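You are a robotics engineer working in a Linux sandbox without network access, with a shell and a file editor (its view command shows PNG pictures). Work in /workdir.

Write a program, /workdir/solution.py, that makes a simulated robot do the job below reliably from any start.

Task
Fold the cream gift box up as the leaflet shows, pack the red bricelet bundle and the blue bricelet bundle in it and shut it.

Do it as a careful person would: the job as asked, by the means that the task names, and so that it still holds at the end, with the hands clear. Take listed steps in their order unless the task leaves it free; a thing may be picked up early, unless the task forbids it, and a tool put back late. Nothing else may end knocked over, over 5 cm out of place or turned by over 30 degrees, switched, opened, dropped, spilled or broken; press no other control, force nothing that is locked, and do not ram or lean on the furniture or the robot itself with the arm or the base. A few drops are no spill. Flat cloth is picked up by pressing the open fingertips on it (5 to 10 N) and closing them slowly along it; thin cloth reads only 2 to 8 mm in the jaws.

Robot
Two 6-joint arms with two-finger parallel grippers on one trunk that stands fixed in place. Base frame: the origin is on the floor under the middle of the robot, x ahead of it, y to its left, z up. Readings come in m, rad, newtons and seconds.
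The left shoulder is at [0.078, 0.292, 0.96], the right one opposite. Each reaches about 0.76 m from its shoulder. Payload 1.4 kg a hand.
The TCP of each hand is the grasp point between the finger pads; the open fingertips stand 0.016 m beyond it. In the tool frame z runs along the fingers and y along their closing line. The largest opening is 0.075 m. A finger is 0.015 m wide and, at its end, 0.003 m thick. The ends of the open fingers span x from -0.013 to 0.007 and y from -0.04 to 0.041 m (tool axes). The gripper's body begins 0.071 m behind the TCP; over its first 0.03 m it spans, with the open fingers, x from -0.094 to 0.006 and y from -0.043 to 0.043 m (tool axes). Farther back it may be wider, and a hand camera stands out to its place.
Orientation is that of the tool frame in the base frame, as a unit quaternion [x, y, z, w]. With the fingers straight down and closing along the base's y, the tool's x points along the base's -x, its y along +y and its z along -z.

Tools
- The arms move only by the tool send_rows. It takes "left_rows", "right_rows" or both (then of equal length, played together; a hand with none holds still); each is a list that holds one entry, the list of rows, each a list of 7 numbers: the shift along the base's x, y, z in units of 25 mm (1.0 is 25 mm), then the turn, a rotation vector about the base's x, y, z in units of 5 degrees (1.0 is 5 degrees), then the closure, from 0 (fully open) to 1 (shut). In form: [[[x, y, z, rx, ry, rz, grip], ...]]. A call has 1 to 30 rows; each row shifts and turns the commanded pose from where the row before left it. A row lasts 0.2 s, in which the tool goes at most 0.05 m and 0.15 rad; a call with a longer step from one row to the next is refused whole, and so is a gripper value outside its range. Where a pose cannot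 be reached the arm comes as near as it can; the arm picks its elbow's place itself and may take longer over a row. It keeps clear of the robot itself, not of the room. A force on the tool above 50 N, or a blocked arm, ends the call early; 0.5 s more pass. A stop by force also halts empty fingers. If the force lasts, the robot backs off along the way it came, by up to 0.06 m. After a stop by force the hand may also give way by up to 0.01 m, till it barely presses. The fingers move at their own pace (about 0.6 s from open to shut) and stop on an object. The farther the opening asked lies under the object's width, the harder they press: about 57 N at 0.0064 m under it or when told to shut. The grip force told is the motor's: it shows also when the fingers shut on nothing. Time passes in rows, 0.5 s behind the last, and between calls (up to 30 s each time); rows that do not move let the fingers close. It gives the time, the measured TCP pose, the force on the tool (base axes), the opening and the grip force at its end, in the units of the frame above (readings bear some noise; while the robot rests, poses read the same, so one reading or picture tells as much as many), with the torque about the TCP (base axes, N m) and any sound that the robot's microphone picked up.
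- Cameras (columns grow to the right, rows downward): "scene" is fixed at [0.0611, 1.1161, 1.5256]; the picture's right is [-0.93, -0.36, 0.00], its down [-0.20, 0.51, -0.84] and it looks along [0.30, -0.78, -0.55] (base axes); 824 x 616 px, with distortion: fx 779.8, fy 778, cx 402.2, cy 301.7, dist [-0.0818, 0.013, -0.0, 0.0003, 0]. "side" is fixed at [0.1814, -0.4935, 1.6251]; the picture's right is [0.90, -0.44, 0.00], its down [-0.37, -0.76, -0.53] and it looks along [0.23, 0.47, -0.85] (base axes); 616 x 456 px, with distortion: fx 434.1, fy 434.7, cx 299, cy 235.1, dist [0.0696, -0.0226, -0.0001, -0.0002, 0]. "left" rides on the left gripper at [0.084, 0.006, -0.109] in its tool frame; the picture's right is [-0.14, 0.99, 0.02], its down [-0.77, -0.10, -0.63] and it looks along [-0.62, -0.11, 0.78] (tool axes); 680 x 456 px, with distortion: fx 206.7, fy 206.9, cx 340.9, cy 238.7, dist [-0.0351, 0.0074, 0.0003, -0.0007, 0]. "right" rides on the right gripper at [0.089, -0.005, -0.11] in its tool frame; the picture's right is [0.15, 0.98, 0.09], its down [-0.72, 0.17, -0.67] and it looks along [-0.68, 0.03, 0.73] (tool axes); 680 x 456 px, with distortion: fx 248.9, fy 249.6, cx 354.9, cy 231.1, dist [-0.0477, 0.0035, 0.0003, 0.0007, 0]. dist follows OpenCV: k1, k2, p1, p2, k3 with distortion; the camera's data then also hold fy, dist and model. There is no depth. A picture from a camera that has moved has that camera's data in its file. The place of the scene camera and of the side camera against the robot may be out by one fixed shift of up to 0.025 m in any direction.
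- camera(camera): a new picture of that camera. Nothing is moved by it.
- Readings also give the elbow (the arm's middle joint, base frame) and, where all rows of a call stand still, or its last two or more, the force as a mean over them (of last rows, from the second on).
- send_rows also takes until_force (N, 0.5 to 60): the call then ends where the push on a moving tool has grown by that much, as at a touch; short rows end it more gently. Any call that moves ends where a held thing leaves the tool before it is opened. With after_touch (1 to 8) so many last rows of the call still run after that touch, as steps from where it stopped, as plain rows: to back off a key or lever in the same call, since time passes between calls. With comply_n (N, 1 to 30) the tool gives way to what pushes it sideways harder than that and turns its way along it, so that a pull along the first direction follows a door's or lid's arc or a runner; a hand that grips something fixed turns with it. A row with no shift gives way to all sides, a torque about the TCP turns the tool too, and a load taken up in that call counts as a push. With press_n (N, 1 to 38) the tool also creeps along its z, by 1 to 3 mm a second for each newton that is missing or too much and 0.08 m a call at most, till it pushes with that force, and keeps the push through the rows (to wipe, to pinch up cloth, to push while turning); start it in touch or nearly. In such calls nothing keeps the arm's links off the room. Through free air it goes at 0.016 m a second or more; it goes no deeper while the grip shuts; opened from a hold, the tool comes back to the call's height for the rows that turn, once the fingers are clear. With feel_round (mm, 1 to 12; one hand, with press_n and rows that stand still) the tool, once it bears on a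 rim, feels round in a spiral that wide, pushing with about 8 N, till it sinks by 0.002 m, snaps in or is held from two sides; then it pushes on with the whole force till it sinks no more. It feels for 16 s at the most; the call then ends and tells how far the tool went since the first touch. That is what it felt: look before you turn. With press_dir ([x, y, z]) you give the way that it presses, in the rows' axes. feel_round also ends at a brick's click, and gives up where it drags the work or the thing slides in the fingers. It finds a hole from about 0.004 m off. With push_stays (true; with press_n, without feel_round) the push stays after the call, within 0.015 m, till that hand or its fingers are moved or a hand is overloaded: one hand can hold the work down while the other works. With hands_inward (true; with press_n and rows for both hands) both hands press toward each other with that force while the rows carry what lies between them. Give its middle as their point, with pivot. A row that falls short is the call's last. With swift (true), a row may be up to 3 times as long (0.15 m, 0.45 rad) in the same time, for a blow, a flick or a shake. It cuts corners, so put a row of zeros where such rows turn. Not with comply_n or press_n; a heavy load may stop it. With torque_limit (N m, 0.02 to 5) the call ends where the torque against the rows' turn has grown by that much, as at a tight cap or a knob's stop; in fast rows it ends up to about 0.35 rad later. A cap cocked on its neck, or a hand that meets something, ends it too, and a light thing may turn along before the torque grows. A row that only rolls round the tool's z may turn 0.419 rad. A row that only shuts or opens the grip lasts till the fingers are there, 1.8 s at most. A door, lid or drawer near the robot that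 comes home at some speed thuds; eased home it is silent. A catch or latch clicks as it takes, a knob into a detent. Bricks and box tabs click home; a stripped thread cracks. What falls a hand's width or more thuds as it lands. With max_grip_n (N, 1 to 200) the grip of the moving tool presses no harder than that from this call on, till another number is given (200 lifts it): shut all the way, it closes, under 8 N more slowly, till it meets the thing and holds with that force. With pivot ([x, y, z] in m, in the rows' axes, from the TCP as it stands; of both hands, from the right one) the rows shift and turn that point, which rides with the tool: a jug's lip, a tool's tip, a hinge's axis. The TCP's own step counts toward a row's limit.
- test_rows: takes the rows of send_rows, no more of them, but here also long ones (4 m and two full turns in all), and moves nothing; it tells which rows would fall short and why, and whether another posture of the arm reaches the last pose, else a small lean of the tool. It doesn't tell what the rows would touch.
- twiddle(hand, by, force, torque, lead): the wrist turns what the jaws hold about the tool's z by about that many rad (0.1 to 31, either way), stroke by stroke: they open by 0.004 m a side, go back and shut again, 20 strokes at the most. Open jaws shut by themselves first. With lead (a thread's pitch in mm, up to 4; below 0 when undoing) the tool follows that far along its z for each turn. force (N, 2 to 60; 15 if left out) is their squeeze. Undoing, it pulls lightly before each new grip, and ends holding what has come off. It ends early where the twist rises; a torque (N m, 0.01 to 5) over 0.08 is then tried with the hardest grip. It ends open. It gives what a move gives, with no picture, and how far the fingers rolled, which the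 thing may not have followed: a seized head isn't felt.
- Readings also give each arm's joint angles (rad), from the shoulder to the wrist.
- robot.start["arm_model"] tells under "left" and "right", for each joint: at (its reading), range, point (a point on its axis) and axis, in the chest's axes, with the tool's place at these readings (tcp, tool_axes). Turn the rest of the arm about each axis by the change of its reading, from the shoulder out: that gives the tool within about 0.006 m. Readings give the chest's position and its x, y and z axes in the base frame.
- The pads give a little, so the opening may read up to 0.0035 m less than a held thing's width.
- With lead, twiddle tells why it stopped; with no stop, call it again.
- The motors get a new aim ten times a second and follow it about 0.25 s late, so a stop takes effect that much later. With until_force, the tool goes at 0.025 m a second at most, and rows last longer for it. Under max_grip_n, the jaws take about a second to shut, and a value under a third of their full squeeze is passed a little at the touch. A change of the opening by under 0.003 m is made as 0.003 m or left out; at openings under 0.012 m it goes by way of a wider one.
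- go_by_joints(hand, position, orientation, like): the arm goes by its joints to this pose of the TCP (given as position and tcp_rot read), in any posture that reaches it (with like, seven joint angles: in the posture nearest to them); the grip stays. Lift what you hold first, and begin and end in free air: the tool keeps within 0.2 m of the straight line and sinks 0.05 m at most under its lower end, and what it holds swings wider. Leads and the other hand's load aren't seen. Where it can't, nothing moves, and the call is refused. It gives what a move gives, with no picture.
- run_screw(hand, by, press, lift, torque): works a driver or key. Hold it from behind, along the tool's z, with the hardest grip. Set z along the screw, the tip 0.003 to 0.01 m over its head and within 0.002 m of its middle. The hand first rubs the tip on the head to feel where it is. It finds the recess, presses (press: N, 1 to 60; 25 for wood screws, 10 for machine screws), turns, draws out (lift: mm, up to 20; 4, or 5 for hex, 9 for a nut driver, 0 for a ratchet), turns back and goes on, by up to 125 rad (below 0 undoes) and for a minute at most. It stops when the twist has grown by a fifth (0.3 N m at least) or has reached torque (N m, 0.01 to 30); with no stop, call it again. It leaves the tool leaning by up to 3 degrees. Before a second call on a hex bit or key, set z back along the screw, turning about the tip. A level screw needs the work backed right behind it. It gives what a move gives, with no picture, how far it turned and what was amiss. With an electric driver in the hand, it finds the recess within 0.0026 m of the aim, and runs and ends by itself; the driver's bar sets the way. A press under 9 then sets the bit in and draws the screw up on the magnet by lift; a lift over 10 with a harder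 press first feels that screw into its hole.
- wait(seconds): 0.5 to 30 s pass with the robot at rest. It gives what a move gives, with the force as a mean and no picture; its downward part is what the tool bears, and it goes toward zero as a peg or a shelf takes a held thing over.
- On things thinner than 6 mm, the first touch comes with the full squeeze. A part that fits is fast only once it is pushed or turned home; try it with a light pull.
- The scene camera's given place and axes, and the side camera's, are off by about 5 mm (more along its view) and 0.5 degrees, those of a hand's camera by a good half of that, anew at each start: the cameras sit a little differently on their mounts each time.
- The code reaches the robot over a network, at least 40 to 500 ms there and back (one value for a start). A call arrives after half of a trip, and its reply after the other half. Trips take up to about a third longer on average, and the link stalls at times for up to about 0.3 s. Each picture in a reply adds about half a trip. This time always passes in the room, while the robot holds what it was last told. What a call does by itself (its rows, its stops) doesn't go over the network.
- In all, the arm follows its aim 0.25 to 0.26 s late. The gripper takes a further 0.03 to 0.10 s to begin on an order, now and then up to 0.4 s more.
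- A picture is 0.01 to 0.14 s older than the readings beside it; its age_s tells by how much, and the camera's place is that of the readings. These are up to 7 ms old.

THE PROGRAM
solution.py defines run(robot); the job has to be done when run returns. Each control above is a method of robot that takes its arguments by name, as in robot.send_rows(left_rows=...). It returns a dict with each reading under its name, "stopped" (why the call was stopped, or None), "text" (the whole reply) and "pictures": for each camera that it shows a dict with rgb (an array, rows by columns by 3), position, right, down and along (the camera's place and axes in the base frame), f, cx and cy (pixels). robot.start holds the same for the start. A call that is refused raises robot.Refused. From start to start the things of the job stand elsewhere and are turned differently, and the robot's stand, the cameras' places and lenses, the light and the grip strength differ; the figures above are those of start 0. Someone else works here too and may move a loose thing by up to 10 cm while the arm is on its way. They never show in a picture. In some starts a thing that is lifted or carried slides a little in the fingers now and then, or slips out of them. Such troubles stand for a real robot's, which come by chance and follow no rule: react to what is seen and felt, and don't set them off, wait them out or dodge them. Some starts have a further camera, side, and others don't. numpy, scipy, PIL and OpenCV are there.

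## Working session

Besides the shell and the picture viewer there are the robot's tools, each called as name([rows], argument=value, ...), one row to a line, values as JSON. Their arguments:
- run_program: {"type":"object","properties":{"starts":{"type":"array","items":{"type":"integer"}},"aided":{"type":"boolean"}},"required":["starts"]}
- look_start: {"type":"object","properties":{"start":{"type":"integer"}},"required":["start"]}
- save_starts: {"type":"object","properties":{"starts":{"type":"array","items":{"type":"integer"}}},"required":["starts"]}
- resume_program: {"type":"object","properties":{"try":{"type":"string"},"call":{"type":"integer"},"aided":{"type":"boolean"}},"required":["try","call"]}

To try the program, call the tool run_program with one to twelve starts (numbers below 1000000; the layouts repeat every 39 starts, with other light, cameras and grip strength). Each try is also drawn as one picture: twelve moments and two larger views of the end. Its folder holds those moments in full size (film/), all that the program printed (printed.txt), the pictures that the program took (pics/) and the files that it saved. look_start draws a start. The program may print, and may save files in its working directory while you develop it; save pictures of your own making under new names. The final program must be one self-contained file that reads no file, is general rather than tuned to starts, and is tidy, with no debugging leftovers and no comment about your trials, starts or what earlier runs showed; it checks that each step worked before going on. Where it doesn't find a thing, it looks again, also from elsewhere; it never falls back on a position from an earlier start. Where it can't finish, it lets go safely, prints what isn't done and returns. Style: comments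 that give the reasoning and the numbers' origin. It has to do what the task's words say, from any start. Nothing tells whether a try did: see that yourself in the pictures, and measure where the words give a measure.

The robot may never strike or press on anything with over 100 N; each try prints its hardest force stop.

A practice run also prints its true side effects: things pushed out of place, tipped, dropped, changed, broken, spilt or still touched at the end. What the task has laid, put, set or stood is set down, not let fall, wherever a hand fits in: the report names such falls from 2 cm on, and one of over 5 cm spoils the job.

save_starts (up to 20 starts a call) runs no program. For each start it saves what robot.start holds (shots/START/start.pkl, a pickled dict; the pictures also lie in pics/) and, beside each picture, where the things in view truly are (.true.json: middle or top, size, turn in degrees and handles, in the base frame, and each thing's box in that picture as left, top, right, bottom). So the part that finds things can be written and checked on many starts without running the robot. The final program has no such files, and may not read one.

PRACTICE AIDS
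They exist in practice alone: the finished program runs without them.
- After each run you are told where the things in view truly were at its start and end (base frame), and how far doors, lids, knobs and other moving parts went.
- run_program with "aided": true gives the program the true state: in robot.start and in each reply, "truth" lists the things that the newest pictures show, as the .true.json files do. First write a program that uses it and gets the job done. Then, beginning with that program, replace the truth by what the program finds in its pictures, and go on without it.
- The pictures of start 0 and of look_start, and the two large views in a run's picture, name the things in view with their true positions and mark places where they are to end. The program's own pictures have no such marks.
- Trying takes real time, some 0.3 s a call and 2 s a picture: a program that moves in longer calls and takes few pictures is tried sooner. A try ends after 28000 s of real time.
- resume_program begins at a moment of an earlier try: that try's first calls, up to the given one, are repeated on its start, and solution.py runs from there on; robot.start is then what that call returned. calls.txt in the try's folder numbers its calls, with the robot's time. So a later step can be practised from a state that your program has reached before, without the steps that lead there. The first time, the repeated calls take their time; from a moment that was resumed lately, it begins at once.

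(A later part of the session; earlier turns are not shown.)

```bash
cd /workdir && sed -n 330,617p src/g_fold.py
```

```text
        worker.move(To(rows=8))
        NOTE("over")
        self.felt["rim"] += top.angle(worker.tip) > 165
        worker.move(To(worker.tip, push=NONE),
                    *(To(top.at(0.034, angle) - Y * 0.0002 * (200 - angle)) for angle in span(200, 100, 20)),
                    To(top.at(0.058, 20)))
        self.box.folds.update(front=SPRING_BACK * 88, rim=SPRING_BACK * 88)
        self.withdraw()

    def align_with_front(self, hand):
        """Jaws that have shut on the doubled front wall have drawn it exactly between them."""
        self.check_pinch(hand, RIM + CARD)
        self.box.centre = self.box.to_base(Y * (hand.tip - self.rim)[1])

    def press_rim(self, hand, force):
        """The rim is narrow: the finger is set firmly on it before the push makes it skid outward."""
        self.approach({hand: self.above(self.rim, astride(-35))})
        hand.move(To(self.rim + UP * 0.006), To(rows=1), speed=0.03)
        self.hold(hand, self.rim + level(self.rim - hand.tip) + at(0, 0.001, -0.003), force)

    def lock_front(self):
        """Take front and inner wall between the jaws, squeeze them together, press the tabs home."""
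        worker, holder = self.hands
        front, radius = self.front, self.height - 0.011
        floor = self.front_grips()[1]
        self.approach({holder: self.above(*floor),
                       worker: To(front.at(self.height + 0.01, 10), astride(-48), WIDE, over=0.11, finger=-Y)})
        self.hold(holder, floor[0], 22)
        # The outer finger raises the front wall while the inner one reaches over the inner wall.
        worker.move(*(To(front.at(radius - 0.004, angle), push=front.ray(angle + 90) * angle / 30, rows=1)
                      for angle in span(12, 54, 6)))
        self.crank(worker, front, radius - 0.004, 78)
        NOTE("up")
        # The inner fingertip has to pass over that wall's edge and come down on its face: a pad
        # that squeezed the edge would fold the rim up instead of the wall down.
        force, gap = 0.0, 0.8 * self.height
        for lean, jaws in [*product([-55, -62], [WIDE]), *product([-62], span(0.064, gap, 0.012)),
                           *product(span(-52, 0, 9), [gap])]:
            worker.move(To(front.at(radius - 0.002, 88), astride(lean), jaws, Y * 2.5 - UP * force, rows=3),
                        max_grip_n=20)
            NOTE("jaws", lean, force, worker.opening * 1000)
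            # The inner wall pushes back, and must not lift the outer finger over the front wall.
            force = np.clip(force + 0.8 * (jaws < WIDE) + 200 * (worker.tip[2] - radius), 0, 12)
        NOTE("over", worker.opening * 1000)
        for height, jaws in ((0.55 * self.height, 0.7 * self.height), (0.017, 0.55 * self.height)):
            place = front.at(height, 90) - Y * CARD
            worker.move(To(place, jaws=jaws, push=Y * 2 - UP * force, rows=5))
            while worker.tip[2] > height + 0.002 and force < 22:
                force += 3
                worker.move(To(push=Y * 2 - UP * force))
            NOTE("sink", force, worker.opening * 1000)
            if worker.tip[2] > height + 0.007:
                raise Setback("the inner wall does not go down")
        # The tabs scrape over the floor; rocking the wall outward lifts them on to their slots.
        push = Y * 2 - UP * 3
        for rock in (5, 8, 11):
            worker.move(To(place, astride(0), 0.014, push, rows=6, finger=-Y), To(rows=2))
            NOTE("tuck", worker.opening * 1000)
            if worker.opening > 0.03:
                raise Setback("the inner wall does not come in")
            worker.move(To(level(self.rim) + UP * worker.tip[2], jaws=0.0, push=-UP * 4, rows=2, finger=NONE),
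                        To(rows=4), To(axes=astride(-rock), push=NONE, rows=4), To(rows=2), max_grip_n=200)
            worker.move(To(axes=astride(2), rows=4))
            NOTE("rock", worker.opening * 1000)
            if worker.opening < RIM + CARD:
                break
            worker.move(To(jaws=0.024, push=push, rows=5))
        else:
            raise Setback("the tabs stick on the floor")
        if worker.opening < CARD:
            self.felt["rim"] = 0  # the walls lay too low to be caught, and have to be bent again
        self.align_with_front(worker)
        # A light squeeze keeps the tabs over their slots, while the pad drags the inner wall down.
        worker.move(To(rows=5), max_grip_n=14)
        for force in (14, 22, 28, 33):
            if self.rig.clicks < 2 and worker.tip[2] > CARD:
                worker.move(To(level(worker.aim) + UP * worker.tip[2], push=-UP * force), To(rows=2))
                NOTE("slip", force)
        worker.move(To(level(worker.aim) + UP * worker.tip[2], push=-UP * 3, rows=6))
        worker.move(To(jaws=WIDE, push=NONE, rows=8), max_grip_n=200)
        NOTE("open")
        # Slippery pads only bring the tabs to their slots; a press on the rim does the rest.
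        if self.rig.clicks < 2:
            self.press_rim(worker, 14)
            NOTE("rim")
        kept = 1 if self.rig.clicks >= 2 else SPRING_BACK
        self.box.folds.update(front=kept * 90, rim=kept * 80, inner=kept * 100)
        self.withdraw()

    def reach_under(self, edge, axes):
        """Tilt the box by its front wall, so that the lid's hand gets a finger under this edge of the lid."""
        holder, worker = self.hands
        grip, tilt = self.rim - UP * 0.03, np.interp(self.box.lid_angle, [0, 10], [7, 3])
        self.approach({holder: To(grip + UP * 0.05, astride(0), 0.045, over=0.1, finger=NONE),
                       worker: To(edge + at(0, 0.018, 0.008), axes, WIDE, finger=Y)})
        tilted = self.front.hinge + tipped(-Y * tilt) @ (grip - self.front.hinge)
        holder.move(To(grip), To(jaws=0.0, rows=4), To(tilted, astride(-tilt), rows=4), speed=0.06)
        NOTE("tilt", holder.opening * 1000)
        slid = Y * (holder.tip - tilted)[1]
        worker.move(To(edge + slid + at(0, -0.018, 0.006), push=-Y), speed=0.05)
        holder.move(To(grip + slid, astride(0), push=-UP * 10, rows=6))
        NOTE("under")
        self.box.centre = self.box.to_base(Y * (holder.tip - grip)[1])

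    def flap_pose(self, lid, angle=45, out=0.0):
        """Tip and axes that pinch the flap when the lid and it are raised from the table by these angles."""
        foot = self.back.at(self.height + self.lid_length, lid)
        return foot + self.back.ray(angle) * (self.flap - 0.022 + out), astride(90 - angle)

    def pinch_flap(self):
        self.reach_under(at(self.rim[0], self.lid_end + self.flap), astride(45))
        self.hands[LID].move(To(*self.flap_pose(12), 0.0, NONE, rows=6), To(rows=2))
        NOTE("pinch", self.hands[LID].opening * 1000)
        self.check_pinch(self.hands[LID])

    def leave_flap(self, angle):
        holder, worker = self.hands
        worker.move(To(*self.flap_pose(1, angle), twist=NONE), To(jaws=0.03, push=NONE, rows=4),
                    To(*self.flap_pose(1, angle, 0.05)))
        holder.move(To(jaws=0.03, push=NONE, rows=5))
        self.withdraw()

    def bend_back(self):
        """Raise the back wall by pulling the lid up by its flap, and lay it down again.

        The pull keeps the lid straight, so that it is the crease at the floor that gives.
        """
        holder, worker = self.hands
        back = self.back
        self.pinch_flap()
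        for first, last in ((14, 92), (90, 4)):
            angles, sense = span(first, last, 3), np.sign(last - first)
            self.together({
                worker: [To(*self.flap_pose(a), push=back.ray(a) * 4 + back.ray(a + 90) * sense, rows=1)
                         for a in angles],
                holder: [To(push=-UP * 10 - Y * 3 * cos(a), rows=1) for a in angles]})
            NOTE("arc")
            self.check_pinch(worker)
            self.felt["back"] += back.angle(worker.tip) > 75
        self.box.folds.update(back=8, flap=18)
        self.leave_flap(45)

    def bend_flap(self):
        """The flap is left springy, at some 57 degrees: its friction is what keeps the lid shut."""
        worker = self.hands[LID]
        self.pinch_flap()
        worker.move(To(*self.flap_pose(1), push=-UP * 2),
                    *(To(*self.flap_pose(1, angle), twist=X * 0.25, rows=1) for angle in span(45, 106, 5)),
                    To(rows=10))
        NOTE("bent", worker.opening * 1000)
        self.check_pinch(worker)
        self.felt["flap"] += 1
        self.box.folds["flap"] = 57
        self.leave_flap(60)

    def wing_pose(self, side, angle, lid=45, depth=0.018):
        """Tip and axes that pinch a wing's end when it is turned in, and the lid raised, by these angles."""
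        turn = from_rotvec(-side * np.radians(angle) * self.back.ray(45))
        hinge = self.back.at(self.height + self.lid_length - 0.018 - depth, lid)
        hinge[0] = side * self.lid_width / 2
        # The fingers widen away from the camera; at the near wing they have to lean clear of the flap.
        lean = from_rotvec(np.radians(28 if side == NEAR else -6) * self.back.ray(135))
        return hinge + turn @ X * side * (self.flap - 0.012), turn @ lean @ astride(45)

    def start_wing(self, side):
        """A wing is too short to be scooped. With the lid raised, it can be twisted like an ear."""
        holder, worker = self.hands
        self.reach_under(*self.wing_pose(side, 0, 0, 0))
        worker.move(*(To(*self.wing_pose(side, 0, lid), np.interp(lid, [10, 45], [WIDE, 0.02]), NONE, rows=1)
                      for lid in span(3, 45, 3)), To(jaws=0.0, rows=3), To(rows=2))
        NOTE("pinch", worker.opening * 1000)
        self.check_pinch(worker)
        twist = -side * 0.25 * self.back.ray(45)
        self.together({worker: [To(*self.wing_pose(side, angle), twist=twist, rows=1) for angle in span(0, 75, 5)]
                       + [To(rows=5)], holder: [To(push=-UP * 14, twist=-twist)]})
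        NOTE("twist", worker.opening * 1000)
        self.check_pinch(worker)
        self.started.add(("wing", side))
        self.box.folds["wing", side] = rest = SPRING_BACK * 75
        worker.move(To(*self.wing_pose(side, rest), twist=NONE), To(jaws=0.03, rows=3))
        NOTE("open")
        worker.move(*(To(*self.wing_pose(side, lid - 5, lid), rows=1) for lid in span(45, 12, 2)),
                    To(*self.wing_pose(side, 0, 10, -0.04)))
        NOTE("left")
        holder.move(To(jaws=0.03, push=NONE, twist=NONE, rows=5))
        self.withdraw()

    def lift_lid(self):
        """Lift the lid by the foot of its flap and let it down slowly.

        Its crease's friction then keeps it at some 12 degrees, so that a finger gets under it.
        """
        back, length = self.back, self.height + self.lid_length
        self.hands[LID].move(
            To(back.at(length, 3), push=-Y * 2.5),
            *(To(back.at(length, angle), push=back.ray(angle + 90) * 0.5 - back.ray(angle) * 2.5, rows=1)
              for angle in np.r_[span(5, 50, 2), span(50, 14, 2)]), speed=0.05)
        NOTE("lowered")
        self.hands[LID].move(To(back.at(length + 0.015, 13), push=NONE, rows=6), To(back.at(length + 0.03, 1)), speed=0.05)
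        NOTE("left")

    def raise_lid(self):
        """Hold the box down by its rim, and swing back wall and lid up and over with a finger."""
        front_hand, back_hand = self.hands
        back, hinge, radius = self.back, self.lid_hinge, self.lid_length - 0.042
        grip, lying = self.rim - UP * 0.015, self.box.lid_angle < 45
        self.approach({back_hand: To(back.at(self.height + self.lid_length + 0.045, 2), astride(45), 0.0, finger=NONE)})
        if lying:
            self.approach({front_hand: To(grip + UP * 0.035, astride(0), 0.03, over=0.1, finger=NONE)})
            front_hand.move(To(grip), To(jaws=0.0, rows=4), To(rows=1), speed=0.06)
            self.align_with_front(front_hand)
            front_hand.move(To(jaws=0.03, rows=4))
        self.press_rim(front_hand, 10)
        NOTE("held", (front_hand.tip - self.rim) * 1000)
        if lying:
            self.lift_lid()
        back_hand.move(To(back.at(self.height + radius + 0.022, 2), push=-Y),
                       *(To(back.at(self.height + radius + np.interp(angle, [0, 50], [0.02, 0]), angle),
                            push=back.ray(angle + 90), rows=1) for angle in span(2, 89, 3)))
        NOTE("up")
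        back_hand.move(*(To(hinge.at(radius, angle), astride(np.interp(angle, [90, 135], [45, 55])),
                            push=hinge.ray(angle + 90) * 1.5, rows=1) for angle in span(93, 144, 3)))
        NOTE("lid")

    def tuck_flap(self):
        """Take the raised lid's corner between the fingers, and lead the flap in behind the front wall."""
        front_hand, back_hand = self.hands
        hinge = self.lid_hinge

        def on_flap(angle, outside, depth=0.5 * self.flap):
            return hinge.at(self.lid_length + outside, angle) + hinge.ray(angle + 90) * depth

        # One finger goes before the flap and the other on the lid, which frees the other hand
        # to back the box up.
        front_hand.move(To(front_hand.tip, push=NONE, rows=5), To(front_hand.tip + UP * 0.018),
                        To(self.rim + at(0, -0.05, 0.025)), To(on_flap(145, 0.08, -0.005), finger=-Y),
                        To(on_flap(145, 0.06, -0.005), astride(5), 1.3 * self.flap),
                        To(on_flap(145, 0.035, 0.01)), To(on_flap(148, 0.035)))
        NOTE("straddle")
        stop = self.back.at(self.height - 0.018, 90) + Y * 0.005
        back_hand.move(To(back_hand.aim + hinge.ray(45) * 0.03, push=NONE),
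                       To(stop + at(0, 0.03, 0.05), astride(25)), To(stop + Y * 0.025), To(stop, push=-Y * 2))
        front_hand.move(To(on_flap(149, 0.005), push=-hinge.ray(149)), speed=0.03)
        # The flap has to stand at about 107 degrees: at 95 it lands on the rim, and past 120 it
        # loses its spring. With the give of both arms, the finger then reads 13 mm under the lid.
        angle, force = 149.0, 1.0
        for _ in range(45):
            if front_hand.tip[2] > self.height + CARD + 0.008:
                self.together({front_hand: [To(on_flap(angle, -0.012), astride(154 - angle), rows=2,
                                               push=hinge.ray(angle + 90) - hinge.ray(angle) * force)],
                               back_hand: [To(push=-Y * max(2, 0.85 * force), rows=2)]})
                under = (on_flap(angle, 0) + Y * (back_hand.tip - stop)[1] - front_hand.tip) @ hinge.ray(angle)
                NOTE("bend", angle, force, under * 1000)
                if not -0.015 < under < 0.035:
                    raise Setback("the lid's end is not at the finger")
                force = np.clip(force + np.clip(150 * (0.0135 - under), -0.6, 0.8), 0, 13)
                angle += 2 if under > 0.012 or force == 13 else 0
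        NOTE("in")
        # The hand rolls upright, so that the inner finger takes the lid further down while the
        # outer one lets go of the flap. That one comes down on the rim when the lid is level.
        push = -UP * 4
        front_hand.move(To(push=push + Y * force, rows=2))
        front_hand.move(To(front_hand.aim - Y * 0.004, astride(-3), 1.3 * self.flap + 0.004, push + Y * 2, rows=6))
        NOTE("roll")
        self.together({front_hand: [To(self.rim + at(0, WIDE, CARD), astride(2), WIDE, push / 2, rows=6, finger=Y)],
                       back_hand: [To(push=NONE, rows=6), To(stop + Y * 0.03, rows=5)]})
        NOTE("free")

    def shut(self):
        """Swing the lid over, tuck its flap in and press it down; a lid that is nearly shut is only pressed."""
        front_hand, back_hand = self.hands
        if self.box.lid_angle < 163:
            self.raise_lid()
            self.tuck_flap()
        else:
            self.approach({front_hand: To(self.rim + at(0, WIDE, 0.04), astride(2), WIDE, over=0.12, finger=Y)})
            front_hand.move(To(self.rim + at(0, WIDE, CARD)), speed=0.03)
        # Nothing stops the lid from sinking into the box, so it is pressed no harder than needed.
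        for force in span(3, 12, 1):
            if front_hand.tip[2] > self.height + CARD / 2:
                front_hand.move(To(push=-UP * force))
        front_hand.move(To(rows=10))
        NOTE("pressed")
        # Should the lid spring open, it slides past a finger that rises this high.
        self.approach({back_hand: To(at(0, self.lid_start + 0.09, 0.13), astride(10))})
        front_hand.move(To(front_hand.tip, push=NONE, rows=4), To(front_hand.tip + UP * (self.lid_length + 0.02)))
        NOTE("left")
        self.box.folds.update(back=90, lid=90, flap=90)
```

run_program(starts=[22,32,14,18,40,41,44,45], aided=true)

```text
start 22: the program ran to its end; ended at 1569 s after 684 calls; force stops 0; side effects: none; picture: runs/119_start22/film.png
truly, at the start (base frame, m): cream gift box middle [0.356, -0.189, 0.735], turned -6.0 degrees; bricelet bundle middle [0.405, -0.531, 0.745], turned -165.0 degrees; cream gift box inside top [0.356, -0.187, 0.736], turned -6.0 degrees; bricelet bundle middle [0.438, 0.285, 0.745], turned 103.0 degrees; cream gift box front wall middle [0.343, -0.306, 0.735], turned to -0.0 degrees (shut 90.0, open 0.0); cream gift box left front ear middle [0.239, -0.296, 0.735], turned to -0.0 degrees (shut 90.0, open 0.0); cream gift box wall top middle [0.34, -0.334, 0.735], turned to -0.0 degrees (shut 90.0, open 0.0); cream gift box left side middle [0.251, -0.178, 0.735], turned to 0.0 degrees (shut 90.0, open 0.0); cream gift box inner wall middle [0.337, -0.361, 0.735], turned to 0.0 degrees (shut 90.0, open 0.0); cream gift box right front ear middle [0.447, -0.318, 0.735], turned to -0.0 degrees (shut 90.0, open 0.0); cream gift box right side middle [0.46, -0.2, 0.735], turned to 0.0 degrees (shut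 90.0, open 0.0); cream gift box lid flap middle [0.391, 0.147, 0.735], turned to 0.0 degrees (shut 90.0, open 0.0); cream gift box back wall middle [0.368, -0.072, 0.735], turned to -0.0 degrees (shut 90.0, open 0.0); cream gift box left back ear middle [0.264, -0.061, 0.735], turned to 0.0 degrees (shut 90.0, open 0.0); cream gift box right back ear middle [0.472, -0.083, 0.735], turned to 0.0 degrees (shut 90.0, open 0.0); cream gift box lid middle [0.38, 0.04, 0.735], turned to 0.0 degrees (shut 90.0, open 0.0)
truly, at the end (base frame, m): cream gift box middle [0.418, 0.003, 0.735], turned -2.0 degrees; bricelet bundle middle [0.45, 0.008, 0.748], turned -92.0 degrees; cream gift box inside top [0.418, 0.005, 0.736], turned -2.0 degrees; bricelet bundle middle [0.384, 0.007, 0.748], turned -91.0 degrees; cream gift box wall top middle [0.416, -0.087, 0.784], turned to 80.1 degrees (shut 90.0, open 0.0); cream gift box left back ear middle [0.368, 0.095, 0.759], turned to 89.6 degrees (shut 90.0, open 0.0); cream gift box left front ear middle [0.364, -0.085, 0.759], turned to 89.6 degrees (shut 90.0, open 0.0); cream gift box front wall middle [0.416, -0.09, 0.759], turned to 89.5 degrees (shut 90.0, open 0.0); cream gift box back wall middle [0.421, 0.097, 0.759], turned to 87.6 degrees (shut 90.0, open 0.0); cream gift box inner wall middle [0.416, -0.083, 0.761], turned to 98.9 degrees (shut 90.0, open 0.0); cream gift box lid flap middle [0.416, -0.078, 0.757], turned to 85.2 degrees (shut 90.0, open 0.0); cream gift box right front ear middle [0.467, -0.088, 0.759], turned to 89.6 degrees (shut 90.0, open 0.0)
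truly, parts that move: cream gift box front wall turns from 90 (shut) to 0 (open) degrees: -0 at the start, -1.3 to 90.7 on the way, 89.5 at the end; cream gift box left front ear turns from 90 (shut) to 0 (open) degrees: -0 at the start, -77.4 to 164.5 on the way, 89.6 at the end; cream gift box wall top turns from 90 (shut) to 0 (open) degrees: -0 at the start, -0 to 98.4 on the way, 80.1 at the end; cream gift box left side turns from 90 (shut) to 0 (open) degrees: 0 at the start, 0 to 160.5 on the way, 90.3 at the end; cream gift box inner wall turns from 90 (shut) to 0 (open) degrees: 0 at the start, 0 to 111.3 on the way, 98.9 at the end; cream gift box right front ear turns from 90 (shut) to 0 (open) degrees: -0 at the start, -77.5 to 165.4 on the way, 89.6 at the end; cream gift box right side turns from 90 (shut) to 0 (open) degrees: 0 at the start, 0 to 160.6 on the way, 90.5 at the end; cream gift box lid flap turns from 90 (shut) to 0 (open) degrees: 0 at the start, -46.2 to 113.2 on the way, 85.2 at the end
   HEARD 379 click, click
ALL DONE

start 32: the program ran to its end; ended at 1307 s after 613 calls; force stops 0; side effects: none; picture: runs/119_start32/film.png
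truly, at the start (base frame, m): cream gift box middle [0.467, -0.099, 0.742], turned 7.0 degrees; bricelet bundle middle [0.456, -0.484, 0.753], turned -68.0 degrees; cream gift box inside top [0.467, -0.097, 0.743], turned 7.0 degrees; bricelet bundle middle [0.52, 0.284, 0.753], turned 174.0 degrees; cream gift box left front ear middle [0.384, -0.229, 0.742], turned to -0.0 degrees (shut 90.0, open 0.0); cream gift box left side middle [0.369, -0.111, 0.742], turned to 0.0 degrees (shut 90.0, open 0.0); cream gift box front wall middle [0.482, -0.215, 0.742], turned to -0.0 degrees (shut 90.0, open 0.0); cream gift box wall top middle [0.485, -0.24, 0.742], turned to 0.0 degrees (shut 90.0, open 0.0); cream gift box inner wall middle [0.488, -0.265, 0.742], turned to 0.0 degrees (shut 90.0, open 0.0); cream gift box left back ear middle [0.355, 0.004, 0.742], turned to 0.0 degrees (shut 90.0, open 0.0); cream gift box lid flap middle [0.425, 0.233, 0.742], turned to 0.0 degrees (shut 90.0, open 0.0); cream gift box right front ear middle [0.579, -0.204, 0.742], turned to -0.0 degrees (shut 90.0, open 0.0); cream gift box back wall middle [0.452, 0.017, 0.742], turned to -0.0 degrees (shut 90.0, open 0.0); cream gift box right side middle [0.564, -0.087, 0.742], turned to 0.0 degrees (shut 90.0, open 0.0); cream gift box right back ear middle [0.55, 0.029, 0.742], turned to 0.0 degrees (shut 90.0, open 0.0); cream gift box left lid wing middle [0.35, 0.119, 0.742], turned to 0.0 degrees (shut 90.0, open 0.0)
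truly, at the end (base frame, m): cream gift box middle [0.396, -0.013, 0.742], turned 1.0 degrees; cream gift box inside top [0.396, -0.011, 0.743], turned 1.0 degrees; cream gift box wall top middle [0.399, -0.104, 0.787], turned to 80.4 degrees (shut 90.0, open 0.0); cream gift box front wall middle [0.399, -0.107, 0.764], turned to 89.4 degrees (shut 90.0, open 0.0); cream gift box inner wall middle [0.399, -0.1, 0.766], turned to 98.5 degrees (shut 90.0, open 0.0); cream gift box left back ear middle [0.343, 0.077, 0.764], turned to 89.4 degrees (shut 90.0, open 0.0); cream gift box back wall middle [0.394, 0.083, 0.764], turned to 87.3 degrees (shut 90.0, open 0.0)
truly, parts that move: cream gift box left front ear turns from 90 (shut) to 0 (open) degrees: -0 at the start, -78.2 to 165 on the way, 89.6 at the end; cream gift box left side turns from 90 (shut) to 0 (open) degrees: 0 at the start, 0 to 160.7 on the way, 90.3 at the end; cream gift box front wall turns from 90 (shut) to 0 (open) degrees: -0 at the start, -0.6 to 90.8 on the way, 89.4 at the end; cream gift box wall top turns from 90 (shut) to 0 (open) degrees: 0 at the start, 0 to 98.4 on the way, 80.4 at the end; cream gift box inner wall turns from 90 (shut) to 0 (open) degrees: 0 at the start, 0 to 108.2 on the way, 98.5 at the end; cream gift box left back ear turns from 90 (shut) to 0 (open) degrees: 0 at the start, -78.2 to 164.5 on the way, 89.4 at the end; cream gift box lid flap turns from 90 (shut) to 0 (open) degrees: 0 at the start, -48.4 to 113.5 on the way, 85.7 at the end; cream gift box right front ear turns from 90 (shut) to 0 (open) degrees: -0 at the start, -78.3 to 164.8 on the way, 89.6 at the end
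   HEARD 366 click, click
ALL DONE

start 14: the program ran to its end; ended at 1740 s after 712 calls; force stops 0; side effects: none; picture: runs/119_start14/film.png
truly, at the start (base frame, m): cream gift box middle [0.478, 0.112, 0.739], turned 14.0 degrees; bricelet bundle middle [0.663, -0.253, 0.75], turned 64.0 degrees; cream gift box inside top [0.478, 0.114, 0.74], turned 14.0 degrees; bricelet bundle middle [0.36, 0.529, 0.75], turned -3.0 degrees; cream gift box lid flap middle [0.397, 0.437, 0.739], turned to 0.0 degrees (shut 90.0, open 0.0); cream gift box left lid wing middle [0.324, 0.312, 0.739], turned to 0.0 degrees (shut 90.0, open 0.0); cream gift box lid middle [0.423, 0.333, 0.739], turned to 0.0 degrees (shut 90.0, open 0.0); cream gift box right lid wing middle [0.521, 0.361, 0.739], turned to 0.0 degrees (shut 90.0, open 0.0); cream gift box left back ear middle [0.342, 0.198, 0.739], turned to 0.0 degrees (shut 90.0, open 0.0)
truly, at the end (base frame, m): cream gift box middle [0.507, -0.387, 0.739], turned 28.0 degrees; bricelet bundle middle [0.532, -0.364, 0.753], turned 118.0 degrees; cream gift box inside top [0.506, -0.386, 0.74], turned 28.0 degrees; bricelet bundle middle [0.383, -0.007, 0.75], turned -85.0 degrees; cream gift box right lid wing middle [0.467, -0.149, 0.772], turned to 99.7 degrees (shut 90.0, open 0.0); cream gift box right back ear middle [0.516, -0.285, 0.765], turned to 92.4 degrees (shut 90.0, open 0.0); cream gift box lid middle [0.399, -0.187, 0.752], turned to -1.6 degrees (shut 90.0, open 0.0); cream gift box back wall middle [0.451, -0.285, 0.742], turned to 6.4 degrees (shut 90.0, open 0.0); cream gift box left lid wing middle [0.329, -0.223, 0.772], turned to 97.9 degrees (shut 90.0,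 open 0.0); cream gift box lid flap middle [0.354, -0.103, 0.777], turned to 55.7 degrees (shut 90.0, open 0.0); cream gift box left back ear middle [0.416, -0.339, 0.764], turned to 92.5 degrees (shut 90.0, open 0.0); cream gift box right side middle [0.582, -0.347, 0.765], turned to 90.4 degrees (shut 90.0, open 0.0); cream gift box left side middle [0.431, -0.428, 0.765], turned to 90.5 degrees (shut 90.0, open 0.0); cream gift box wall top middle [0.548, -0.465, 0.791], turned to 82.1 degrees (shut 90.0, open 0.0); cream gift box inner wall middle [0.546, -0.461, 0.766], turned to 97.0 degrees (shut 90.0, open 0.0); cream gift box front wall middle [0.55, -0.468, 0.765], turned to 89.5 degrees (shut 90.0, open 0.0)
truly, parts that move: cream gift box lid flap turns from 90 (shut) to 0 (open) degrees: 0 at the start, -47.1 to 103.7 on the way, 55.7 at the end; cream gift box left lid wing turns from 90 (shut) to 0 (open) degrees: 0 at the start, 0 to 172 on the way, 97.9 at the end; cream gift box lid turns from 90 (shut) to 0 (open) degrees: 0 at the start, -1.9 to 8 on the way, -1.6 at the end; cream gift box right lid wing turns from 90 (shut) to 0 (open) degrees: 0 at the start, 0 to 172 on the way, 99.7 at the end; cream gift box left back ear turns from 90 (shut) to 0 (open) degrees: 0 at the start, -76.4 to 164.9 on the way, 92.5 at the end; cream gift box back wall turns from 90 (shut) to 0 (open) degrees: -0 at the start, -2 to 82.6 on the way, 6.4 at the end; cream gift box right back ear turns from 90 (shut) to 0 (open) degrees: 0 at the start, -76.2 to 165 on the way, 92.4 at the end; cream gift box left side turns from 90 (shut) to 0 (open) degrees: 0 at the start, 0 to 160.3 on the way, 90.5 at the end
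   HEARD 352 click, click
the blue bundle packed: the box is not where, or not as, it should be
the blue bundle packed: the box is not where, or not as, it should be
the blue bundle packed: the box is not where, or not as, it should be
the blue bundle packed: the box is not where, or not as, it should be
the blue bundle packed: the box is not where, or not as, it should be
the blue bundle packed: the box is not where, or not as, it should be
STOP at 17

start 18: the program ran to its end; ended at 1600 s after 661 calls; force stops 1, the hardest at 50 N; side effects: none; picture: runs/119_start18/film.png
truly, at the start (base frame, m): cream gift box middle [0.36, -0.004, 0.744], turned -11.0 degrees; bricelet bundle middle [0.384, 0.414, 0.755], turned -58.0 degrees; cream gift box inside top [0.36, -0.003, 0.745], turned -11.0 degrees; bricelet bundle middle [0.381, -0.304, 0.755], turned -8.0 degrees; cream gift box left back ear middle [0.28, 0.118, 0.744], turned to 0.0 degrees (shut 90.0, open 0.0); cream gift box back wall middle [0.379, 0.1, 0.744], turned to -0.0 degrees (shut 90.0, open 0.0); cream gift box left lid wing middle [0.309, 0.219, 0.744], turned to 0.0 degrees (shut 90.0, open 0.0); cream gift box front wall middle [0.34, -0.109, 0.744], turned to -0.0 degrees (shut 90.0, open 0.0); cream gift box wall top middle [0.335, -0.135, 0.744], turned to -0.0 degrees (shut 90.0, open 0.0); cream gift box inner wall middle [0.33, -0.161, 0.744], turned to -0.0 degrees (shut 90.0, open 0.0); cream gift box lid middle [0.398, 0.199, 0.744], turned to 0.0 degrees (shut 90.0, open 0.0); cream gift box left side middle [0.26, 0.015, 0.744], turned to 0.0 degrees (shut 90.0, open 0.0); cream gift box left front ear middle [0.24, -0.091, 0.744], turned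 to -0.0 degrees (shut 90.0, open 0.0); cream gift box right front ear middle [0.44, -0.129, 0.744], turned to -0.0 degrees (shut 90.0, open 0.0); cream gift box right back ear middle [0.479, 0.08, 0.744], turned to 0.0 degrees (shut 90.0, open 0.0); cream gift box right side middle [0.46, -0.023, 0.744], turned to 0.0 degrees (shut 90.0, open 0.0)
truly, at the end (base frame, m): cream gift box inside top [0.407, -0.008, 0.745], turned 2.0 degrees; cream gift box wall top middle [0.409, -0.089, 0.791], turned to 80.0 degrees (shut 90.0, open 0.0); cream gift box front wall middle [0.409, -0.092, 0.768], turned to 89.5 degrees (shut 90.0, open 0.0); cream gift box inner wall middle [0.409, -0.085, 0.769], turned to 99.0 degrees (shut 90.0, open 0.0); cream gift box back wall middle [0.404, 0.074, 0.768], turned to 87.4 degrees (shut 90.0, open 0.0)
truly, parts that move: cream gift box left back ear turns from 90 (shut) to 0 (open) degrees: 0 at the start, -77.2 to 164.2 on the way, 89.4 at the end; cream gift box back wall turns from 90 (shut) to 0 (open) degrees: -0 at the start, -2.9 to 90.6 on the way, 87.4 at the end; cream gift box left lid wing turns from 90 (shut) to 0 (open) degrees: 0 at the start, 0 to 172 on the way, 98.7 at the end; cream gift box front wall turns from 90 (shut) to 0 (open) degrees: -0 at the start, -2.8 to 90.8 on the way, 89.5 at the end; cream gift box wall top turns from 90 (shut) to 0 (open) degrees: -0 at the start, -0.2 to 98.6 on the way, 80 at the end; cream gift box inner wall turns from 90 (shut) to 0 (open) degrees: -0 at the start, -0 to 110.6 on the way, 99 at the end; cream gift box lid turns from 90 (shut) to 0 (open) degrees: 0 at the start, -2.1 to 93.9 on the way, 93.9 at the end; cream gift box left side turns from 90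 (shut) to 0 (open) degrees: 0 at the start, 0 to 160.3 on the way, 90.4 at the end
the far side wall up: stopped in row 3 (left hand): the force on the tool passed its limit at 50 N (the readings are from after the stop); the commanded pose is now the measured one
   HEARD 421 click, click
ALL DONE

start 40: the program ran to its end; ended at 1532 s after 653 calls; force stops 0; side effects: none; picture: runs/119_start40/film.png
truly, at the start (base frame, m): cream gift box middle [0.419, -0.011, 0.738], turned -23.0 degrees; bricelet bundle middle [0.39, 0.483, 0.749], turned 30.0 degrees; cream gift box inside top [0.419, -0.009, 0.739], turned -23.0 degrees; bricelet bundle middle [0.528, -0.278, 0.749], turned -89.0 degrees; cream gift box left front ear middle [0.272, -0.074, 0.738], turned to -0.0 degrees (shut 90.0, open 0.0); cream gift box front wall middle [0.375, -0.114, 0.738], turned to -0.0 degrees (shut 90.0, open 0.0); cream gift box wall top middle [0.364, -0.139, 0.738], turned to -0.0 degrees (shut 90.0, open 0.0); cream gift box inner wall middle [0.354, -0.165, 0.738], turned to -0.0 degrees (shut 90.0, open 0.0); cream gift box left lid wing middle [0.412, 0.232, 0.738], turned to 0.0 degrees (shut 90.0, open 0.0); cream gift box left back ear middle [0.36, 0.135, 0.738], turned to 0.0 degrees (shut 90.0, open 0.0); cream gift box left side middle [0.317, 0.032, 0.738], turned to 0.0 degrees (shut 90.0, open 0.0); cream gift box right front ear middle [0.476, -0.159, 0.738], turned to -0.0 degrees (shut 90.0, open 0.0); cream gift box lid middle [0.503, 0.191, 0.738], turned to 0.0 degrees (shut 90.0, open 0.0); cream gift box back wall middle [0.462, 0.092, 0.738], turned to -0.0 degrees (shut 90.0, open 0.0); cream gift box right side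 middle [0.521, -0.054, 0.738], turned to 0.0 degrees (shut 90.0, open 0.0); cream gift box lid flap middle [0.543, 0.285, 0.738], turned to 0.0 degrees (shut 90.0, open 0.0)
truly, at the end (base frame, m): cream gift box wall top middle [0.413, -0.084, 0.787], turned to 80.1 degrees (shut 90.0, open 0.0); cream gift box back wall middle [0.399, 0.088, 0.762], turned to 87.5 degrees (shut 90.0, open 0.0); cream gift box front wall middle [0.413, -0.087, 0.762], turned to 89.5 degrees (shut 90.0, open 0.0); cream gift box inner wall middle [0.413, -0.08, 0.764], turned to 98.9 degrees (shut 90.0, open 0.0)
truly, parts that move: cream gift box left front ear turns from 90 (shut) to 0 (open) degrees: -0 at the start, -77.1 to 165 on the way, 89.6 at the end; cream gift box front wall turns from 90 (shut) to 0 (open) degrees: -0 at the start, -1.2 to 90.8 on the way, 89.5 at the end; cream gift box wall top turns from 90 (shut) to 0 (open) degrees: -0 at the start, -0.2 to 98.5 on the way, 80.1 at the end; cream gift box inner wall turns from 90 (shut) to 0 (open) degrees: -0 at the start, -0 to 109.9 on the way, 98.9 at the end; cream gift box left lid wing turns from 90 (shut) to 0 (open) degrees: 0 at the start, 0 to 172 on the way, 98.5 at the end; cream gift box left back ear turns from 90 (shut) to 0 (open) degrees: 0 at the start, -77.1 to 165 on the way, 89.4 at the end; cream gift box left side turns from 90 (shut) to 0 (open) degrees: 0 at the start, 0 to 160.4 on the way, 90.2 at the end; cream gift box right front ear turns from 90 (shut) to 0 (open) degrees: -0 at the start, -78.5 to 163 on the way, 89.6 at the end
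   HEARD 406 click, click
ALL DONE

start 41: the program ran to its end; ended at 1400 s after 638 calls; force stops 0; side effects: none; picture: runs/119_start41/film.png
truly, at the start (base frame, m): cream gift box middle [0.373, 0.091, 0.733], turned 39.0 degrees; bricelet bundle middle [0.514, -0.223, 0.744], turned 11.0 degrees; cream gift box inside top [0.372, 0.092, 0.735], turned 39.0 degrees; bricelet bundle middle [0.431, 0.522, 0.744], turned -150.0 degrees; cream gift box lid flap middle [0.174, 0.338, 0.733], turned to 0.0 degrees (shut 90.0, open 0.0); cream gift box right lid wing middle [0.313, 0.325, 0.733], turned to 0.0 degrees (shut 90.0, open 0.0); cream gift box lid middle [0.237, 0.26, 0.733], turned to -0.0 degrees (shut 90.0, open 0.0); cream gift box right back ear middle [0.389, 0.246, 0.733], turned to 0.0 degrees (shut 90.0, open 0.0); cream gift box left lid wing middle [0.157, 0.199, 0.733], turned to 0.0 degrees (shut 90.0, open 0.0); cream gift box left front ear middle [0.359, -0.068, 0.733], turned to -0.0 degrees (shut 90.0, open 0.0); cream gift box back wall middle [0.303, 0.177, 0.733], turned to -0.0 degrees (shut 90.0, open 0.0)
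truly, at the end (base frame, m): cream gift box wall top middle [0.426, -0.088, 0.78], turned to 81.7 degrees (shut 90.0, open 0.0); cream gift box front wall middle [0.427, -0.092, 0.757], turned to 89.4 degrees (shut 90.0, open 0.0); cream gift box back wall middle [0.413, 0.084, 0.757], turned to 87.4 degrees (shut 90.0, open 0.0); cream gift box inner wall middle [0.426, -0.085, 0.758], turned to 97.4 degrees (shut 90.0, open 0.0)
truly, parts that move: cream gift box lid flap turns from 90 (shut) to 0 (open) degrees: 0 at the start, -47 to 110.6 on the way, 85.8 at the end; cream gift box right lid wing turns from 90 (shut) to 0 (open) degrees: 0 at the start, 0 to 172 on the way, 98.5 at the end; cream gift box lid turns from 90 (shut) to 0 (open) degrees: -0 at the start, -2.3 to 93.8 on the way, 93.8 at the end; cream gift box right back ear turns from 90 (shut) to 0 (open) degrees: 0 at the start, -77.3 to 165.1 on the way, 89.4 at the end; cream gift box left lid wing turns from 90 (shut) to 0 (open) degrees: 0 at the start, 0 to 172 on the way, 98.5 at the end; cream gift box left front ear turns from 90 (shut) to 0 (open) degrees: -0 at the start, -78.1 to 164.9 on the way, 89.6 at the end; cream gift box back wall turns from 90 (shut) to 0 (open) degrees: -0 at the start, -1.6 to 90.6 on the way, 87.4 at the end; cream gift box right side turns from 90 (shut) to 0 (open) degrees: 0 at the start, 0 to 160.5 on the way, 90.3 at the end
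   HEARD 361 click, click
ALL DONE

start 44: the program ran to its end; ended at 1591 s after 676 calls; force stops 0; side effects: none; picture: runs/119_start44/film.png
truly, at the start (base frame, m): cream gift box middle [0.382, 0.088, 0.747], turned 16.0 degrees; bricelet bundle middle [0.535, -0.159, 0.758], turned 73.0 degrees; cream gift box inside top [0.382, 0.089, 0.748], turned 16.0 degrees; bricelet bundle middle [0.261, 0.503, 0.758], turned -125.0 degrees; cream gift box lid middle [0.322, 0.298, 0.747], turned to 0.0 degrees (shut 90.0, open 0.0); cream gift box left lid wing middle [0.225, 0.274, 0.747], turned to 0.0 degrees (shut 90.0, open 0.0); cream gift box back wall middle [0.352, 0.195, 0.747], turned to -0.0 degrees (shut 90.0, open 0.0); cream gift box left back ear middle [0.245, 0.164, 0.747], turned to 0.0 degrees (shut 90.0, open 0.0); cream gift box lid flap middle [0.294, 0.396, 0.747], turned to 0.0 degrees (shut 90.0, open 0.0); cream gift box right lid wing middle [0.418, 0.329, 0.747], turned to 0.0 degrees (shut 90.0, open 0.0); cream gift box right back ear middle [0.458, 0.225, 0.747], turned to 0.0 degrees (shut 90.0, open 0.0); cream gift box left side middle [0.276, 0.057, 0.747], turned to -0.0 degrees (shut 90.0, open 0.0); cream gift box right side middle [0.489, 0.118, 0.747], turned to -0.0 degrees (shut 90.0, open 0.0); cream gift box inner wall middle [0.429, -0.078, 0.747], turned to -0.0 degrees (shut 90.0, open 0.0); cream gift box left front ear middle [0.306, -0.05, 0.747], turned to -0.0 degrees (shut 90.0, open 0.0); leaflet middle [0.65, 0.218, 0.878], turned -62.0 degrees
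truly, at the end (base frame, m): cream gift box middle [0.379, -0.037, 0.747], turned -1.0 degrees; bricelet bundle middle [0.413, -0.03, 0.761], turned 89.0 degrees; bricelet bundle middle [0.343, -0.031, 0.761], turned 89.0 degrees; cream gift box wall top middle [0.377, -0.119, 0.801], turned to 84.9 degrees (shut 90.0, open 0.0); cream gift box left front ear middle [0.324, -0.118, 0.774], turned to 89.6 degrees (shut 90.0, open 0.0); cream gift box front wall middle [0.377, -0.123, 0.774], turned to 89.5 degrees (shut 90.0, open 0.0); cream gift box inner wall middle [0.377, -0.115, 0.775], turned to 94.3 degrees (shut 90.0, open 0.0); cream gift box lid flap middle [0.378, -0.111, 0.778], turned to 87.2 degrees (shut 90.0, open 0.0); cream gift box right front ear middle [0.431, -0.12, 0.774], turned to 89.6 degrees (shut 90.0, open 0.0); leaflet middle [0.651, 0.219, 0.878], turned -62.0 degrees; cream gift box back wall middle [0.38, 0.049, 0.774], turned to 87.7 degrees (shut 90.0, open 0.0); cream gift box left side middle [0.295, -0.036, 0.774], turned to 90.0 degrees (shut 90.0, open 0.0); cream gift box lid middle [0.379, -0.03, 0.8], turned to 92.5 degrees (shut 90.0, open 0.0); cream gift box left lid wing middle [0.303, -0.032, 0.779], turned to 99.1 degrees (shut 90.0, open 0.0); cream gift box right back ear middle [0.434, 0.044, 0.774], turned to 89.5 degrees (shut 90.0, open 0.0)
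truly, parts that move: cream gift box lid turns from 90 (shut) to 0 (open) degrees: 0 at the start, -3.4 to 92.5 on the way, 92.5 at the end; cream gift box left lid wing turns from 90 (shut) to 0 (open) degrees: 0 at the start, 0 to 172 on the way, 99.1 at the end; cream gift box back wall turns from 90 (shut) to 0 (open) degrees: -0 at the start, -1.1 to 90.5 on the way, 87.7 at the end; cream gift box left back ear turns from 90 (shut) to 0 (open) degrees: 0 at the start, -76.8 to 164.5 on the way, 89.5 at the end; cream gift box lid flap turns from 90 (shut) to 0 (open) degrees: 0 at the start, -47.3 to 104.4 on the way, 87.2 at the end; cream gift box right lid wing turns from 90 (shut) to 0 (open) degrees: 0 at the start, 0 to 172 on the way, 98.5 at the end; cream gift box right back ear turns from 90 (shut) to 0 (open) degrees: 0 at the start, -76.9 to 165.9 on the way, 89.5 at the end; cream gift box left side turns from 90 (shut) to 0 (open) degrees: -0 at the start, -0 to 160.5 on the way, 90 at the end
   HEARD 346 click, click
the lid's far wing up: the jaws closed to 0.0 mm
the lid's far wing up: the jaws closed to 0.0 mm
the lid's far wing up: the jaws closed to 0.0 mm
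the lid's far wing up: the jaws closed to 0.0 mm
the lid's far wing up: the jaws closed to 0.0 mm
ALL DONE

start 45: the program ran to its end; ended at 1537 s after 662 calls; force stops 0; side effects: none; picture: runs/119_start45/film.png
truly, at the start (base frame, m): cream gift box middle [0.428, 0.039, 0.744], turned 150.0 degrees; bricelet bundle middle [0.291, 0.386, 0.755], turned 156.0 degrees; cream gift box inside top [0.427, 0.037, 0.745], turned 150.0 degrees; bricelet bundle middle [0.586, -0.176, 0.755], turned 22.0 degrees; cream gift box right side middle [0.337, 0.092, 0.744], turned to 0.0 degrees (shut 90.0, open 0.0); cream gift box right front ear middle [0.395, 0.191, 0.744], turned to -0.0 degrees (shut 90.0, open 0.0); cream gift box right back ear middle [0.28, -0.006, 0.744], turned to 0.0 degrees (shut 90.0, open 0.0); cream gift box front wall middle [0.486, 0.137, 0.744], turned to -0.0 degrees (shut 90.0, open 0.0); cream gift box lid flap middle [0.264, -0.243, 0.744], turned to 0.0 degrees (shut 90.0, open 0.0); cream gift box wall top middle [0.499, 0.161, 0.744], turned to -0.0 degrees (shut 90.0, open 0.0); cream gift box inner wall middle [0.513, 0.184, 0.744], turned to 0.0 degrees (shut 90.0, open 0.0); cream gift box left lid wing middle [0.397, -0.204, 0.744], turned to 0.0 degrees (shut 90.0, open 0.0); cream gift box back wall middle [0.371, -0.06, 0.744], turned to -0.0 degrees (shut 90.0, open 0.0); cream gift box right lid wing middle [0.233, -0.108, 0.744], turned to 0.0 degrees (shut 90.0, open 0.0); cream gift box lid middle [0.317, -0.153, 0.744], turned to 0.0 degrees (shut 90.0, open 0.0); cream gift box left side middle [0.519, -0.014, 0.744], turned to 0.0 degrees (shut 90.0, open 0.0)
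truly, at the end (base frame, m): cream gift box middle [0.412, 0.053, 0.744], turned -180.0 degrees; cream gift box wall top middle [0.411, 0.139, 0.793], turned to 80.7 degrees (shut 90.0, open 0.0); cream gift box front wall middle [0.411, 0.142, 0.768], turned to 89.5 degrees (shut 90.0, open 0.0); cream gift box inner wall middle [0.411, 0.135, 0.769], turned to 98.4 degrees (shut 90.0, open 0.0); cream gift box lid flap middle [0.411, 0.131, 0.768], turned to 85.8 degrees (shut 90.0, open 0.0); cream gift box right side middle [0.331, 0.052, 0.768], turned to 90.3 degrees (shut 90.0, open 0.0); cream gift box right lid wing middle [0.338, 0.048, 0.771], turned to 99.0 degrees (shut 90.0, open 0.0); cream gift box lid middle [0.412, 0.046, 0.79], turned to 93.9 degrees (shut 90.0, open 0.0); cream gift box right back ear middle [0.358, -0.034, 0.768], turned to 89.4 degrees (shut 90.0, open 0.0); cream gift box back wall middle [0.413, -0.038, 0.768], turned to 87.5 degrees (shut 90.0, open 0.0)
truly, parts that move: cream gift box right side turns from 90 (shut) to 0 (open) degrees: 0 at the start, 0 to 160.5 on the way, 90.3 at the end; cream gift box right front ear turns from 90 (shut) to 0 (open) degrees: -0 at the start, -77.5 to 165.5 on the way, 89.6 at the end; cream gift box right back ear turns from 90 (shut) to 0 (open) degrees: 0 at the start, -77.6 to 164.3 on the way, 89.4 at the end; cream gift box front wall turns from 90 (shut) to 0 (open) degrees: -0 at the start, -1.8 to 90.7 on the way, 89.5 at the end; cream gift box lid flap turns from 90 (shut) to 0 (open) degrees: 0 at the start, -46.7 to 108.3 on the way, 85.8 at the end; cream gift box wall top turns from 90 (shut) to 0 (open) degrees: -0 at the start, -0.1 to 98.4 on the way, 80.7 at the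 end; cream gift box inner wall turns from 90 (shut) to 0 (open) degrees: 0 at the start, 0 to 111.3 on the way, 98.4 at the end; cream gift box left lid wing turns from 90 (shut) to 0 (open) degrees: 0 at the start, 0 to 172 on the way, 99 at the end
   HEARD 392 click, click
ALL DONE
```

```bash
cd /workdir; cp -r src src_119; sed -n '/== 15/,$p' runs/119_start14/trace.txt | cut -c1-170 | head -50
```

```text
== 15 the lid's flap in #501
#504 tilt 8.7 |  | d0,-3,-0 t2 | -10,-92,25 -8,373,6
#506 under  |  | d-1,-7,1 | -13,-94,22 -8,328,4
#507 pinch 2.1 | flap=29 | d-1,1,1 | -13,-86,22 -5,315,62
#508 bent 2.1 | flap=104 | d-2,2,1 | -13,-86,22 -7,310,21
#518 look q0.51 406,-12,6 back~6 lid~-3 flap~56 nG~100 fG~100 | back=5 flap=56 | d1,2,-0
== 16 the red bundle packed #518
#523 close 25,-13 |  | d1,2,-0 | 209,-273,85 -60,440,209
#527 rake 0.654 -2,-1,4 |  | d1,2,-0 | 248,-295,12 -60,440,209
#559 rake 1.11 1,-2,12 |  | d1,2,-0 | 259,-386,20 -59,441,209
#561 rake 1.11 14,-11,10 |  | d1,2,-0 | 271,-396,18 -59,441,209
#563 rake 1.11 23,-17,2 |  | d1,2,-0 | 280,-403,10 -59,441,209
#568 close 22,-15 |  | d1,2,-0 | 138,-331,78 -59,441,209
#570 close 0,-4 |  | d1,2,-0 | 160,-347,82 -59,441,209
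#572 grip 49.2 |  | d1,2,-0 | 155,-347,2 -59,441,209
#575 above 49.2 |  | d1,2,-0 | 35,6,72 -59,441,209
#576 down 49.2 |  | d1,2,-0 | 35,6,8 -59,441,209
#580 packed -3,2 3.45 |  | d1,2,-0 | 4,-16,173 -59,441,209
#587 look q0.53 406,-12,6 |  | d1,2,-0
== 17 the blue bundle packed #587
#592 close 0,-1 |  | d1,2,-0 | -152,-396,215 1,543,71
#594 grip 48.5 |  | d1,2,-0 | -152,-396,215 -1,542,-1
#597 above 48.4 |  | d49,-381,22 | -152,-396,215 -36,5,66
#598 down 48.4 |  | d49,-381,22 | -152,-396,215 -35,4,15
#603 packed 0,3 1.11 |  | d49,-381,22 | -48,-2,178 -58,438,207
#617 look q0.00 611,-20,2 |  | d-128,-363,26
  >> the blue bundle packed: the box is not where, or not as, it should be
#620 fix step 18.7 |  | d-128,-363,26 | -131,-106,266 -129,269,262
#624 fix step 8.51 |  | d-128,-363,26 | -149,-199,148 -132,201,139
#636 look q0.00 610,11,2 |  | d-133,-392,25
  >> the blue bundle packed: the box is not where, or not as, it should be
#639 fix step 18.5 |  | d-133,-392,25 | -131,-193,265 -124,202,260
#654 look q0.00 610,17,3 |  | d-135,-397,25
  >> the blue bundle packed: the box is not where, or not as, it should be
#657 fix step 14.5 |  | d-135,-397,25 | -138,-192,266 -125,207,262
#672 look q0.00 610,13,3 |  | d-134,-394,25
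  >> the blue bundle packed: the box is not where, or not as, it should be
#675 fix step 15.2 |  | d-134,-394,25 | -137,-205,264 -129,191,263
#690 look q0.00 610,18,3 |  | d-136,-398,25
  >> the blue bundle packed: the box is not where, or not as, it should be
#693 fix step 12.4 |  | d-136,-398,25 | -139,-190,267 -131,208,258
#708 look q0.00 610,18,3 |  | d-134,-399,25
  >> the blue bundle packed: the box is not where, or not as, it should be
#711 fix step 16.4 |  | d-134,-399,25 | -134,-203,267 -130,189,264
  >> STOP at 17
```

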